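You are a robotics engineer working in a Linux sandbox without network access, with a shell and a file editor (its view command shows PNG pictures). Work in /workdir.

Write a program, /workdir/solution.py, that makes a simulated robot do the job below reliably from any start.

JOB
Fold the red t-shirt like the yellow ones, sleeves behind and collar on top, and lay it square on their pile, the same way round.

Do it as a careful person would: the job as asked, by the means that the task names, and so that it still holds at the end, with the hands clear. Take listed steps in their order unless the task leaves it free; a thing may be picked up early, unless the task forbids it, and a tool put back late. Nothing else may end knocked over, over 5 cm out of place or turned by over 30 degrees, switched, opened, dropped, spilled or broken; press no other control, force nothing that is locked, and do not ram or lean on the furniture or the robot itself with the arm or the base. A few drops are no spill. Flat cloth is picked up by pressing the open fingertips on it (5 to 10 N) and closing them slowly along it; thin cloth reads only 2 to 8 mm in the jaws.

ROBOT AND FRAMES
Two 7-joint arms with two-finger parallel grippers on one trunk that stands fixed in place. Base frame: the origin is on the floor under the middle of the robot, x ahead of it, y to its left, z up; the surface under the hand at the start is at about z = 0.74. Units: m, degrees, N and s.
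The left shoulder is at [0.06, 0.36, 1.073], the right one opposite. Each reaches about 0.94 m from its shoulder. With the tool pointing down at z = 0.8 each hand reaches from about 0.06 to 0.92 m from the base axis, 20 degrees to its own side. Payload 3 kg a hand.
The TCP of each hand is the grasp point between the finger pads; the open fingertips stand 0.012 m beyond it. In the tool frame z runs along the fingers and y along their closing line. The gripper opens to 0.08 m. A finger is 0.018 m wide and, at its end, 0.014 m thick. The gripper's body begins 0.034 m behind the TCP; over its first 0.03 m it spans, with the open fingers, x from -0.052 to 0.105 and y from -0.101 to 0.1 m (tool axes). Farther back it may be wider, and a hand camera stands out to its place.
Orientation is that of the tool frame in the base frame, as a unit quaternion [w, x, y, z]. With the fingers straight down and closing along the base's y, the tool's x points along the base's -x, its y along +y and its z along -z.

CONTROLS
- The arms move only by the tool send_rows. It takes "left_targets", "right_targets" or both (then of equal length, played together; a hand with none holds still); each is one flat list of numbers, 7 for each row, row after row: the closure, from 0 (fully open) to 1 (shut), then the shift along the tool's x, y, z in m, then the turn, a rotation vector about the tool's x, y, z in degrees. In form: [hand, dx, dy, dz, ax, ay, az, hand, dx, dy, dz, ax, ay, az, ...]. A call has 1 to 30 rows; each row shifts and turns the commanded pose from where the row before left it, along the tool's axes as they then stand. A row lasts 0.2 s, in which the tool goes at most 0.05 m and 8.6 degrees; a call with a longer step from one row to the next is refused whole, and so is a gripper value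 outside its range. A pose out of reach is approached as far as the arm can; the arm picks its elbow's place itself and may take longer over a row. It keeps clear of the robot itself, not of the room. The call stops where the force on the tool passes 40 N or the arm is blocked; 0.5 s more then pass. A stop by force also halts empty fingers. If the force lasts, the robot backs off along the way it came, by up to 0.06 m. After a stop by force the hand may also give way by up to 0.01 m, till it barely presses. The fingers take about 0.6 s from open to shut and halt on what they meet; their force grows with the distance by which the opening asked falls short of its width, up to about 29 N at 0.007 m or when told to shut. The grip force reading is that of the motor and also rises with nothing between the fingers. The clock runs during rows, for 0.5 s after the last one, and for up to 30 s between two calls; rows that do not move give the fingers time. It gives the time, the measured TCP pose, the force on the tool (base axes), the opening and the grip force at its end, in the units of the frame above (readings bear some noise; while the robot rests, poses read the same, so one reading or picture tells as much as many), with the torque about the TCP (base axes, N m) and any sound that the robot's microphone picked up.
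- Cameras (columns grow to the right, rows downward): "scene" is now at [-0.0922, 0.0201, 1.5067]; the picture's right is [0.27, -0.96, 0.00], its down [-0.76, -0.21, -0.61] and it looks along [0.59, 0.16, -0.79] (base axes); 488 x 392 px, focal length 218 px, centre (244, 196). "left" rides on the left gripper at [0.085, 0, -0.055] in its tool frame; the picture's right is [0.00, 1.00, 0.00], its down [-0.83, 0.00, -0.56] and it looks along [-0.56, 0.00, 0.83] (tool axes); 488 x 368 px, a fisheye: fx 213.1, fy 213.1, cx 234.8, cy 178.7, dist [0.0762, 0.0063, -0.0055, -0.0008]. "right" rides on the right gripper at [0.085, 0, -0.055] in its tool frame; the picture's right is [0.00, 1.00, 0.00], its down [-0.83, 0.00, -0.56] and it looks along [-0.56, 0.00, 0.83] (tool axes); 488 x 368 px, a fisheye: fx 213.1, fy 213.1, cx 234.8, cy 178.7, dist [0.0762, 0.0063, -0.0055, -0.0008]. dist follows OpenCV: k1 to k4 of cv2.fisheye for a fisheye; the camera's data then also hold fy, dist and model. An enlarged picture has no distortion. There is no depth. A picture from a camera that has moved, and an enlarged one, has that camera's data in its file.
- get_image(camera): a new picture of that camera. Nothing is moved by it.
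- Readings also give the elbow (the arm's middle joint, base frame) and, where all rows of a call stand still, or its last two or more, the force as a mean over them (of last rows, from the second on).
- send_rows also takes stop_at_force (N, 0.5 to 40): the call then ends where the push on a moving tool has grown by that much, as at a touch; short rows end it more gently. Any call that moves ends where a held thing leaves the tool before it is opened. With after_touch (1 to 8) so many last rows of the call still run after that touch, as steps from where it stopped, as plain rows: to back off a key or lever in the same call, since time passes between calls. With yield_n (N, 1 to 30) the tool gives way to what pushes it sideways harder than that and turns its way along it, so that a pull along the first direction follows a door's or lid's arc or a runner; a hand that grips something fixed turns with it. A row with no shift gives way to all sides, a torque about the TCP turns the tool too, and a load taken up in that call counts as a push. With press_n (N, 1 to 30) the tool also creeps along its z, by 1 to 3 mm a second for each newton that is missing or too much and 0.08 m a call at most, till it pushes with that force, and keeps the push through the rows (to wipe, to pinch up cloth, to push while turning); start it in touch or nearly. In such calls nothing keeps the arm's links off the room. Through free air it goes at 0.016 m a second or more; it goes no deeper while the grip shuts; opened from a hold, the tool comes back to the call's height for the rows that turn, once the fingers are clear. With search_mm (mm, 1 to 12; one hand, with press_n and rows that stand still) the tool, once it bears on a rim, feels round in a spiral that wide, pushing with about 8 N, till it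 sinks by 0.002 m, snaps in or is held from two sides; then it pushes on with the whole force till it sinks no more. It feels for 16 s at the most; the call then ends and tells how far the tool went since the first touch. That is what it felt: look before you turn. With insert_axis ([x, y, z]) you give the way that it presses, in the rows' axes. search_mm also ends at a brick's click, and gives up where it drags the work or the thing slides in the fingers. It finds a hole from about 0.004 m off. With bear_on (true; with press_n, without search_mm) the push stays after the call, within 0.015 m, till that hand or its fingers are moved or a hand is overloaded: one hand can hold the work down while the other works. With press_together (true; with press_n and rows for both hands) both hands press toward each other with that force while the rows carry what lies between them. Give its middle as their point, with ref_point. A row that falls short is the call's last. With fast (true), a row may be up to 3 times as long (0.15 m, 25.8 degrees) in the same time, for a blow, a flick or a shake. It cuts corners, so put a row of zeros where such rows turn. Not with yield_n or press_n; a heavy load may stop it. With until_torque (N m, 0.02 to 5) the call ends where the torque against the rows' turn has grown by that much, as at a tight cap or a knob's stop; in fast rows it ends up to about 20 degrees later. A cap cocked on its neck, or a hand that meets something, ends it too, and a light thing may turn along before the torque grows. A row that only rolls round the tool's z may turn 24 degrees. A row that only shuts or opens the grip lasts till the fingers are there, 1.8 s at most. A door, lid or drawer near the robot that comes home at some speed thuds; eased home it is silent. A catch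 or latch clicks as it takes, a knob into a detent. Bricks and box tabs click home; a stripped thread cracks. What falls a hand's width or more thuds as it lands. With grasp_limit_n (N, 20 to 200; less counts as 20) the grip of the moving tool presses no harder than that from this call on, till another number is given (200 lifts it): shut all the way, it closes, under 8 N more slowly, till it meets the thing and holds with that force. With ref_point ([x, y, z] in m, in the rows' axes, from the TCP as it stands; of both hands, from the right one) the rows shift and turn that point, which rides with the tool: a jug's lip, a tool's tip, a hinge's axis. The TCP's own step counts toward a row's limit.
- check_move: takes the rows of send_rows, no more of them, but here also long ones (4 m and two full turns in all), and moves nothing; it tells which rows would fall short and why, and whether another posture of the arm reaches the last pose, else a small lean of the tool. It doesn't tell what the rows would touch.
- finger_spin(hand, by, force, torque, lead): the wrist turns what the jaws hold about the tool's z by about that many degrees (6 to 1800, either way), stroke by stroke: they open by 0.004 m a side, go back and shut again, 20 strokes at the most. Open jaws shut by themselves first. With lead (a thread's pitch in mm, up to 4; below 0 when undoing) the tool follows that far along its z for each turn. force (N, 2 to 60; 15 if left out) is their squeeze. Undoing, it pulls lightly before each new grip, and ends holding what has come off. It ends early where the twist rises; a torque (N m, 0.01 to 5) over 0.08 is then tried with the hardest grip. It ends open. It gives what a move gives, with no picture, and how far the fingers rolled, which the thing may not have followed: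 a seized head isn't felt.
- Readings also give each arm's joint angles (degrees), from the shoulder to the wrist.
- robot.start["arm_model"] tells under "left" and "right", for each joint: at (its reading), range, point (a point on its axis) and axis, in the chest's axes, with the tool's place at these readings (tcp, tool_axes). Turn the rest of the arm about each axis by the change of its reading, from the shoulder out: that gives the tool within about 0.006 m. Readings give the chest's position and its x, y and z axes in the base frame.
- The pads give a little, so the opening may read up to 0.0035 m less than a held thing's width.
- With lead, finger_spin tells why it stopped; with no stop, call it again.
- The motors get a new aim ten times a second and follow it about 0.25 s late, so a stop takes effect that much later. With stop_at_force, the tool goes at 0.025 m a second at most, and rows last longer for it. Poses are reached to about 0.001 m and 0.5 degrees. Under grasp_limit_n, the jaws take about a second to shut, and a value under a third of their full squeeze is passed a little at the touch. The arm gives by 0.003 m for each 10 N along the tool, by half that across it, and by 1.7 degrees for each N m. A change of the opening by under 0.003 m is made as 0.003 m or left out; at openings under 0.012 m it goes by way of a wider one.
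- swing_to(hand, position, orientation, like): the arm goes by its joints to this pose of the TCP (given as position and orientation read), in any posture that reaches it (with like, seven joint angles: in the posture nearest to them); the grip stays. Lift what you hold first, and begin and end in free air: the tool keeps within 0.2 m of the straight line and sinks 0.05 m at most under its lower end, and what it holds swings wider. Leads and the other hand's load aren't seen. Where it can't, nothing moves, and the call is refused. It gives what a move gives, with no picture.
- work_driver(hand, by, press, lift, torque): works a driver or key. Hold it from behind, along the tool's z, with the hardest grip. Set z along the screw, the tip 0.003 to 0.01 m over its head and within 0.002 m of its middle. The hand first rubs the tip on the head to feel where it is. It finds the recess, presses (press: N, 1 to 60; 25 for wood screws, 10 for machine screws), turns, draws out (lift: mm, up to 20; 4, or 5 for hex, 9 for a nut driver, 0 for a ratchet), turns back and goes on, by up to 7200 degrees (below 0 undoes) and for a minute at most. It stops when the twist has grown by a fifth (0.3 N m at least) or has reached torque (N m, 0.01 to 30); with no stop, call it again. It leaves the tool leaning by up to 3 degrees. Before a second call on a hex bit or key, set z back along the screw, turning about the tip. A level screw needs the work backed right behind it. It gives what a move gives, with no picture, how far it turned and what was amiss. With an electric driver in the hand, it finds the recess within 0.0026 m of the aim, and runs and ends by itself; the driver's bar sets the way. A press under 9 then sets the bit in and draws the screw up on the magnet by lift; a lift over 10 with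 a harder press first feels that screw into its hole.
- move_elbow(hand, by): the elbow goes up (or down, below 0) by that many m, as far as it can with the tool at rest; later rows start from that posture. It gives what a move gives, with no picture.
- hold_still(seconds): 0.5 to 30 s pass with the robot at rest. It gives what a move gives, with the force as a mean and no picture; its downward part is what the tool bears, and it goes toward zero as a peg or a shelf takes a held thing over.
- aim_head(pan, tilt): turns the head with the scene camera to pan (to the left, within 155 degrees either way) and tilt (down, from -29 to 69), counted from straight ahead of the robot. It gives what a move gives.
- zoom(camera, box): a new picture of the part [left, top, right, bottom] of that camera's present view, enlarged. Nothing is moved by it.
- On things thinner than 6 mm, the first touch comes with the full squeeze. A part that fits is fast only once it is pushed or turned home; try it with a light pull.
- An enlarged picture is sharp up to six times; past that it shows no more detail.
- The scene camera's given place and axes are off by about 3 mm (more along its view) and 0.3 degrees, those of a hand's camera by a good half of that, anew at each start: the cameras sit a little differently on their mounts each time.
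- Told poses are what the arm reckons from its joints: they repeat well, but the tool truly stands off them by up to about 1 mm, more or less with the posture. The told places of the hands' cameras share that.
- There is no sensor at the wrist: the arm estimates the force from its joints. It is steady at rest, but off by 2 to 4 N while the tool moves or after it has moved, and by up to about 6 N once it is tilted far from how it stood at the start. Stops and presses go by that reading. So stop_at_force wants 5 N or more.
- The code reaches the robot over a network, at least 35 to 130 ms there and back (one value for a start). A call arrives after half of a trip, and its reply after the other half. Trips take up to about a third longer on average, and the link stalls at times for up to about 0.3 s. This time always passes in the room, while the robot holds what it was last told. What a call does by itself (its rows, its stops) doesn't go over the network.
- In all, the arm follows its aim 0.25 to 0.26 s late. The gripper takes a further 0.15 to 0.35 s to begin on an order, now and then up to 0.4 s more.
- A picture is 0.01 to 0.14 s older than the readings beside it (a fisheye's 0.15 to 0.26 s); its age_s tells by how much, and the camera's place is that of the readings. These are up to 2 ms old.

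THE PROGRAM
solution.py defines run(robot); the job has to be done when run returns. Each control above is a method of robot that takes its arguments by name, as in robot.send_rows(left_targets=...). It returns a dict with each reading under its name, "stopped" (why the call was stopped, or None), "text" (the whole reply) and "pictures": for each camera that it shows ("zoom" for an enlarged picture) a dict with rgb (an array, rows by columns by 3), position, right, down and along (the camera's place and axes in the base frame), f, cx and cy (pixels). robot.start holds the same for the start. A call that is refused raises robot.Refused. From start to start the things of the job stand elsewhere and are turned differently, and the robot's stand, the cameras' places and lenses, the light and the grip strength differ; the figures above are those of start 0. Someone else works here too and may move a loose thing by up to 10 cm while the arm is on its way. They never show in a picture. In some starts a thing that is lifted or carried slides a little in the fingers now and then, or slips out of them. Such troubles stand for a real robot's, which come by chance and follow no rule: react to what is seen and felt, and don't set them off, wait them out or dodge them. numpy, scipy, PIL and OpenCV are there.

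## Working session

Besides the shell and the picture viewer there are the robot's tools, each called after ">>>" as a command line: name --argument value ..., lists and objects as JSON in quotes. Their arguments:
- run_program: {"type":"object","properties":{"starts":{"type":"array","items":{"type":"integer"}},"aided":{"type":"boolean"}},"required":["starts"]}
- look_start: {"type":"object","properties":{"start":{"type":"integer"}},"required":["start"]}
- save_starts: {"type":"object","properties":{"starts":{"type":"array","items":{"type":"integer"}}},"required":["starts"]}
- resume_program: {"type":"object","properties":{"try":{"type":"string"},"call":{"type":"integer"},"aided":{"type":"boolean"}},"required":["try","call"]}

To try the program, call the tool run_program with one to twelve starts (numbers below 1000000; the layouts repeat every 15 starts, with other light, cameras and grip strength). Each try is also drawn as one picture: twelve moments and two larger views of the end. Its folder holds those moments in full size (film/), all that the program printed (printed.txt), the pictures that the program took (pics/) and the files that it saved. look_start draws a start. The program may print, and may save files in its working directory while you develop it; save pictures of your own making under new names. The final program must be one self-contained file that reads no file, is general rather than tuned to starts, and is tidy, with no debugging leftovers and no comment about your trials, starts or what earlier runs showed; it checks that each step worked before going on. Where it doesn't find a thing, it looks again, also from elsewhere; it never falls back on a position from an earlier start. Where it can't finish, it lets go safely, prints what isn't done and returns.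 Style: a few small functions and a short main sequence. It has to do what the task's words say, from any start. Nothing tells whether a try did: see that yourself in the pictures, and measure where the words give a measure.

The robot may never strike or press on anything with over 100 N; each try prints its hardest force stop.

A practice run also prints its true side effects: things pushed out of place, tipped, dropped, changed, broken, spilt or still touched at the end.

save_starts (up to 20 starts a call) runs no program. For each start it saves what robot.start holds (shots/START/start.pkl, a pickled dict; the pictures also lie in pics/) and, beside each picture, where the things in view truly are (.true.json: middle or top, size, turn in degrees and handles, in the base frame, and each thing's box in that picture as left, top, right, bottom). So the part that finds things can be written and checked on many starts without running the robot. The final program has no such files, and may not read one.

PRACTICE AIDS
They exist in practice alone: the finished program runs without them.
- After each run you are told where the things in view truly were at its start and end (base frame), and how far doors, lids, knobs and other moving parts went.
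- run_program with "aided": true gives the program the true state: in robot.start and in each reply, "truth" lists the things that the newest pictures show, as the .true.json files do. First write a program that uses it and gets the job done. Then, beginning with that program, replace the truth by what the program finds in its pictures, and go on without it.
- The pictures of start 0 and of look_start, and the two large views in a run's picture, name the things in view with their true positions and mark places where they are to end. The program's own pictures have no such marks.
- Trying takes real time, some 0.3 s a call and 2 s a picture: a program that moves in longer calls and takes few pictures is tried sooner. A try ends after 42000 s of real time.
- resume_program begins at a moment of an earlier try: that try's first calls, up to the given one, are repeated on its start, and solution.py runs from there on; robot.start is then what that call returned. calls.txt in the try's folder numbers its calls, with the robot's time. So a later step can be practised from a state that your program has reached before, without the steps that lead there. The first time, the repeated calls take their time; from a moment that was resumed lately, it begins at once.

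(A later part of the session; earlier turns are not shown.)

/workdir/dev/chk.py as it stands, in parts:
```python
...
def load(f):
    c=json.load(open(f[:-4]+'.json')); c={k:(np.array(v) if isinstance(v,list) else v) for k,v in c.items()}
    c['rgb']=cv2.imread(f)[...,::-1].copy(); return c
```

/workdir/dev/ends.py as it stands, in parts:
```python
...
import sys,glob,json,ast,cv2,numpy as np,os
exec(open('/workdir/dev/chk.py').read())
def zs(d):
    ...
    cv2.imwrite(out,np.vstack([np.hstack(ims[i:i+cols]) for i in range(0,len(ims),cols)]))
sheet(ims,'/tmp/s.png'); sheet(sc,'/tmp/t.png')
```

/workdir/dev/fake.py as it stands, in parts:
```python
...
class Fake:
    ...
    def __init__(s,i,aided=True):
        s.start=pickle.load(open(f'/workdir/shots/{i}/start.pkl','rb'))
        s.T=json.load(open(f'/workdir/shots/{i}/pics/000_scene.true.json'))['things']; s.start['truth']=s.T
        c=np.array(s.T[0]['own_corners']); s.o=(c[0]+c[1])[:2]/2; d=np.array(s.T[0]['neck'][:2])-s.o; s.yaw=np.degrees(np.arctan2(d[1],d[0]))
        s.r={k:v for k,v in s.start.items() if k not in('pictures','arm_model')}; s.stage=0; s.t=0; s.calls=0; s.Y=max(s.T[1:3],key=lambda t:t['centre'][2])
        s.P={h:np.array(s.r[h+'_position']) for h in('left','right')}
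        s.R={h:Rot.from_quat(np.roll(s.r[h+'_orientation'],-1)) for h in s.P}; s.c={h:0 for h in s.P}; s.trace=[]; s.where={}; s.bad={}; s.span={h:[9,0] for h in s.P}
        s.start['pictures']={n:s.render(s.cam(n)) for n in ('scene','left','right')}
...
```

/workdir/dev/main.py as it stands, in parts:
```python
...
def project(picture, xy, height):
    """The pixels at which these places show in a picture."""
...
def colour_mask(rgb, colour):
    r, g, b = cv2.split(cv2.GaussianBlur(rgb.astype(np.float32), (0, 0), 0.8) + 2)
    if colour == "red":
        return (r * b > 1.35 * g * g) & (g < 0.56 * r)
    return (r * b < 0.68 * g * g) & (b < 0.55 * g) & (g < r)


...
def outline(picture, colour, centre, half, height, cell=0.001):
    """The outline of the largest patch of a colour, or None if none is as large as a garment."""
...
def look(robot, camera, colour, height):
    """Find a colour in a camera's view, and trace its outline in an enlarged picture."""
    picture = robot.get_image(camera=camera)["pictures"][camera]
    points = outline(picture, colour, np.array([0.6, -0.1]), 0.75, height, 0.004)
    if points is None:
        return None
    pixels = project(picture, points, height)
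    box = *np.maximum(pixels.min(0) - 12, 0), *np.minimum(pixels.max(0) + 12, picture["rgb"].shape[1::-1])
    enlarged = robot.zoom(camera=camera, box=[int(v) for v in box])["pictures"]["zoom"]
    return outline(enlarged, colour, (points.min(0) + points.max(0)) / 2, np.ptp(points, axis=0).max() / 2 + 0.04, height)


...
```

>>> save_starts --starts '[220,221,222,223,224,225,226,227,228,229,230,231,232,233,234,235,236,237,238,239]'

```text
shots/220: start.pkl, pics/000_scene.true.json, pics/000_right.true.json, pics/000_left.true.json
shots/221: start.pkl, pics/000_scene.true.json, pics/000_right.true.json, pics/000_left.true.json
shots/222: start.pkl, pics/000_scene.true.json, pics/000_right.true.json, pics/000_left.true.json
shots/223: start.pkl, pics/000_scene.true.json, pics/000_right.true.json, pics/000_left.true.json
shots/224: start.pkl, pics/000_scene.true.json, pics/000_right.true.json, pics/000_left.true.json
shots/225: start.pkl, pics/000_scene.true.json, pics/000_right.true.json, pics/000_left.true.json
shots/226: start.pkl, pics/000_scene.true.json, pics/000_right.true.json, pics/000_left.true.json
shots/227: start.pkl, pics/000_scene.true.json, pics/000_right.true.json, pics/000_left.true.json
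shots/228: start.pkl, pics/000_scene.true.json, pics/000_right.true.json, pics/000_left.true.json
shots/229: start.pkl, pics/000_scene.true.json, pics/000_right.true.json, pics/000_left.true.json
shots/230: start.pkl, pics/000_scene.true.json, pics/000_right.true.json, pics/000_left.true.json
shots/231: start.pkl, pics/000_scene.true.json, pics/000_right.true.json, pics/000_left.true.json
shots/232: start.pkl, pics/000_scene.true.json, pics/000_right.true.json, pics/000_left.true.json
shots/233: start.pkl, pics/000_scene.true.json, pics/000_right.true.json, pics/000_left.true.json
shots/234: start.pkl, pics/000_scene.true.json, pics/000_right.true.json, pics/000_left.true.json
shots/235: start.pkl, pics/000_scene.true.json, pics/000_right.true.json, pics/000_left.true.json
shots/236: start.pkl, pics/000_scene.true.json, pics/000_right.true.json, pics/000_left.true.json
shots/237: start.pkl, pics/000_scene.true.json, pics/000_right.true.json, pics/000_left.true.json
shots/238: start.pkl, pics/000_scene.true.json, pics/000_right.true.json, pics/000_left.true.json
shots/239: start.pkl, pics/000_scene.true.json, pics/000_right.true.json, pics/000_left.true.json
```

>>> save_starts --starts '[240,241,242,243,244,245,246,247,248,249,250,251,252,253,254,255,256,257,258,259]'

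```text
shots/240: start.pkl, pics/000_scene.true.json, pics/000_right.true.json, pics/000_left.true.json
shots/241: start.pkl, pics/000_scene.true.json, pics/000_right.true.json, pics/000_left.true.json
shots/242: start.pkl, pics/000_scene.true.json, pics/000_right.true.json, pics/000_left.true.json
shots/243: start.pkl, pics/000_scene.true.json, pics/000_right.true.json, pics/000_left.true.json
shots/244: start.pkl, pics/000_scene.true.json, pics/000_right.true.json, pics/000_left.true.json
shots/245: start.pkl, pics/000_scene.true.json, pics/000_right.true.json, pics/000_left.true.json
shots/246: start.pkl, pics/000_scene.true.json, pics/000_right.true.json, pics/000_left.true.json
shots/247: start.pkl, pics/000_scene.true.json, pics/000_right.true.json, pics/000_left.true.json
shots/248: start.pkl, pics/000_scene.true.json, pics/000_right.true.json, pics/000_left.true.json
shots/249: start.pkl, pics/000_scene.true.json, pics/000_right.true.json, pics/000_left.true.json
shots/250: start.pkl, pics/000_scene.true.json, pics/000_right.true.json, pics/000_left.true.json
shots/251: start.pkl, pics/000_scene.true.json, pics/000_right.true.json, pics/000_left.true.json
shots/252: start.pkl, pics/000_scene.true.json, pics/000_right.true.json, pics/000_left.true.json
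shots/253: start.pkl, pics/000_scene.true.json, pics/000_right.true.json, pics/000_left.true.json
shots/254: start.pkl, pics/000_scene.true.json, pics/000_right.true.json, pics/000_left.true.json
shots/255: start.pkl, pics/000_scene.true.json, pics/000_right.true.json, pics/000_left.true.json
shots/256: start.pkl, pics/000_scene.true.json, pics/000_right.true.json, pics/000_left.true.json
shots/257: start.pkl, pics/000_scene.true.json, pics/000_right.true.json, pics/000_left.true.json
shots/258: start.pkl, pics/000_scene.true.json, pics/000_right.true.json, pics/000_left.true.json
shots/259: start.pkl, pics/000_scene.true.json, pics/000_right.true.json, pics/000_left.true.json
```

```bash
cd /workdir; cat dev/chk.py; cat > dev/many.py <<'EOF'
import sys,pickle,json,glob,os,numpy as np,cv2
exec(open('/workdir/dev/chk.py').read())
tiles=[]
for i in sorted(int(os.path.basename(d)) for d in glob.glob('/workdir/shots/*')):
    if i<int(sys.argv[1]) or i>int(sys.argv[2]): continue
    s=pickle.load(open(f'/workdir/shots/{i}/start.pkl','rb')); row_=f"{i} L{i%15:<2d} head {s['head pan, tilt']} "
    for cam in ('scene','left','right'):
        P=s['pictures'][cam]; rgb=P['rgb']; r,g,b=cv2.split(cv2.GaussianBlur(rgb.astype(np.float32),(0,0),0.8)+2)
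        T=json.load(open(f'/workdir/shots/{i}/pics/000_{cam}.true.json'))['things']
        red=colour_mask(rgb,'red'); yel=colour_mask(rgb,'yellow')
        if cam=='scene':
            pr=outline(P,'red',np.array([0.6,-0.1]),0.75,0.003,0.004); py=outline(P,'yellow',np.array([0.6,-0.1]),0.75,0.03,0.004)
            def edge(p,h):
                if p is None: return None
                px=project(P,p,h); return int(min(px.min(),(np.array(rgb.shape[1::-1])-px).min()))
            area=lambda p: None if p is None else round(cv2.contourArea(p.astype(np.float32)),3)
            row_+=f"red {area(pr)} m{edge(pr,0.003)} yel {area(py)} m{edge(py,0.03)} |"
            v=rgb.copy(); v[red]=(255,0,255); v[yel]=(0,255,255); v=cv2.resize(v[40:330,110:],(236,181),interpolation=cv2.INTER_AREA); cv2.putText(v,str(i),(3,14),0,0.5,(255,255,255),1); tiles.append(v[...,::-1])
    print(row_)
while len(tiles)%8: tiles.append(tiles[0]*0)
cv2.imwrite('/tmp/s.png',np.vstack([np.hstack(tiles[i:i+8]) for i in range(0,len(tiles),8)]))
EOF
python3 dev/many.py 200 259 | paste - - | cut -c1-170
```

```text
import json,cv2,numpy as np,glob,pickle
exec(open('/workdir/dev/main.py').read())
np.set_printoptions(precision=3,suppress=True)
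def load(f):
    c=json.load(open(f[:-4]+'.json')); c={k:(np.array(v) if isinstance(v,list) else v) for k,v in c.items()}
    c['rgb']=cv2.imread(f)[...,::-1].copy(); return c
200 L5  head [-8.2, 54.4] red 0.152 m151 yel 0.041 m144 |	201 L6  head [1.4, 60.6] red 0.152 m117 yel 0.04 m100 |
202 L7  head [-6.1, 53.5] red 0.149 m152 yel 0.039 m115 |	203 L8  head [7.6, 54.9] red 0.153 m151 yel 0.04 m73 |
204 L9  head [-7.2, 52.5] red 0.152 m154 yel 0.039 m120 |	205 L10 head [-3.4, 52.5] red 0.151 m158 yel 0.037 m146 |
206 L11 head [2.1, 52.1] red 0.151 m136 yel 0.039 m88 |	207 L12 head [9.8, 54.8] red 0.15 m141 yel 0.039 m83 |
208 L13 head [-13.3, 56.1] red 0.148 m153 yel 0.038 m150 |	209 L14 head [11.2, 53.0] red 0.148 m154 yel 0.041 m103 |
210 L0  head [14.7, 58.1] red 0.147 m134 yel 0.039 m94 |	211 L1  head [-2.6, 55.1] red 0.154 m150 yel 0.039 m118 |
212 L2  head [-8.7, 53.7] red 0.152 m140 yel 0.043 m108 |	213 L3  head [6.7, 54.9] red 0.152 m153 yel 0.04 m118 |
214 L4  head [6.1, 54.5] red 0.147 m158 yel 0.039 m87 |	215 L5  head [-5.3, 53.1] red 0.148 m150 yel 0.042 m124 |
216 L6  head [4.6, 52.5] red 0.152 m151 yel 0.038 m82 |	217 L7  head [4.7, 53.8] red 0.147 m149 yel 0.041 m67 |
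218 L8  head [4.3, 59.2] red 0.151 m128 yel 0.039 m74 |	219 L9  head [-11.0, 52.0] red 0.148 m154 yel 0.041 m139 |
220 L10 head [2.8, 52.5] red 0.151 m155 yel 0.038 m121 |	221 L11 head [4.3, 53.9] red 0.155 m150 yel 0.039 m98 |
222 L12 head [12.2, 56.4] red 0.151 m138 yel 0.038 m87 |	223 L13 head [-13.9, 56.1] red 0.153 m147 yel 0.039 m139 |
224 L14 head [5.9, 53.5] red 0.151 m149 yel 0.04 m86 |	225 L0  head [11.9, 55.0] red 0.15 m149 yel 0.039 m111 |
226 L1  head [-4.5, 55.4] red 0.151 m147 yel 0.038 m110 |	227 L2  head [-6.2, 52.4] red 0.146 m154 yel 0.041 m113 |
228 L3  head [-0.7, 53.7] red 0.153 m155 yel 0.037 m156 |	229 L4  head [-4.6, 53.4] red 0.154 m145 yel 0.037 m75 |
230 L5  head [-3.7, 53.2] red 0.15 m159 yel 0.037 m137 |	231 L6  head [4.2, 51.2] red 0.149 m159 yel 0.04 m98 |
232 L7  head [3.7, 53.6] red 0.151 m153 yel 0.041 m89 |	233 L8  head [1.9, 51.0] red 0.148 m135 yel 0.041 m78 |
234 L9  head [-10.0, 51.8] red 0.15 m154 yel 0.041 m139 |	235 L10 head [0.3, 52.0] red 0.154 m151 yel 0.038 m113 |
236 L11 head [12.9, 59.9] red 0.153 m123 yel 0.039 m51 |	237 L12 head [8.1, 54.5] red 0.154 m134 yel 0.039 m69 |
238 L13 head [-12.8, 55.4] red 0.151 m154 yel 0.042 m148 |	239 L14 head [6.1, 54.0] red 0.152 m155 yel 0.038 m109 |
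240 L0  head [3.2, 61.9] red 0.153 m113 yel 0.038 m125 |	241 L1  head [-4.9, 54.9] red 0.149 m159 yel 0.041 m141 |
242 L2  head [-5.4, 52.4] red 0.146 m161 yel 0.039 m133 |	243 L3  head [9.3, 55.6] red 0.151 m156 yel 0.037 m131 |
244 L4  head [-7.7, 54.2] red 0.149 m160 yel 0.04 m129 |	245 L5  head [-5.8, 54.4] red 0.151 m158 yel 0.04 m148 |
246 L6  head [12.3, 55.8] red 0.156 m139 yel 0.039 m71 |	247 L7  head [-3.5, 53.6] red 0.15 m144 yel 0.039 m86 |
248 L8  head [10.5, 55.2] red 0.152 m150 yel 0.041 m61 |	249 L9  head [-10.4, 51.4] red 0.15 m151 yel 0.041 m142 |
250 L10 head [5.1, 52.9] red 0.153 m151 yel 0.037 m106 |	251 L11 head [-4.4, 54.1] red 0.148 m154 yel 0.04 m127 |
252 L12 head [4.4, 52.6] red 0.149 m151 yel 0.037 m105 |	253 L13 head [-10.9, 55.2] red 0.151 m150 yel 0.039 m129 |
254 L14 head [11.9, 51.1] red 0.153 m131 yel 0.04 m63 |	255 L0  head [13.4, 55.0] red 0.153 m146 yel 0.039 m100 |
256 L1  head [-6.4, 55.2] red 0.149 m156 yel 0.037 m141 |	257 L2  head [-5.8, 53.1] red 0.148 m157 yel 0.041 m131 |
258 L3  head [10.0, 55.7] red 0.149 m155 yel 0.04 m122 |	259 L4  head [-4.9, 52.9] red 0.148 m145 yel 0.041 m80 |
```

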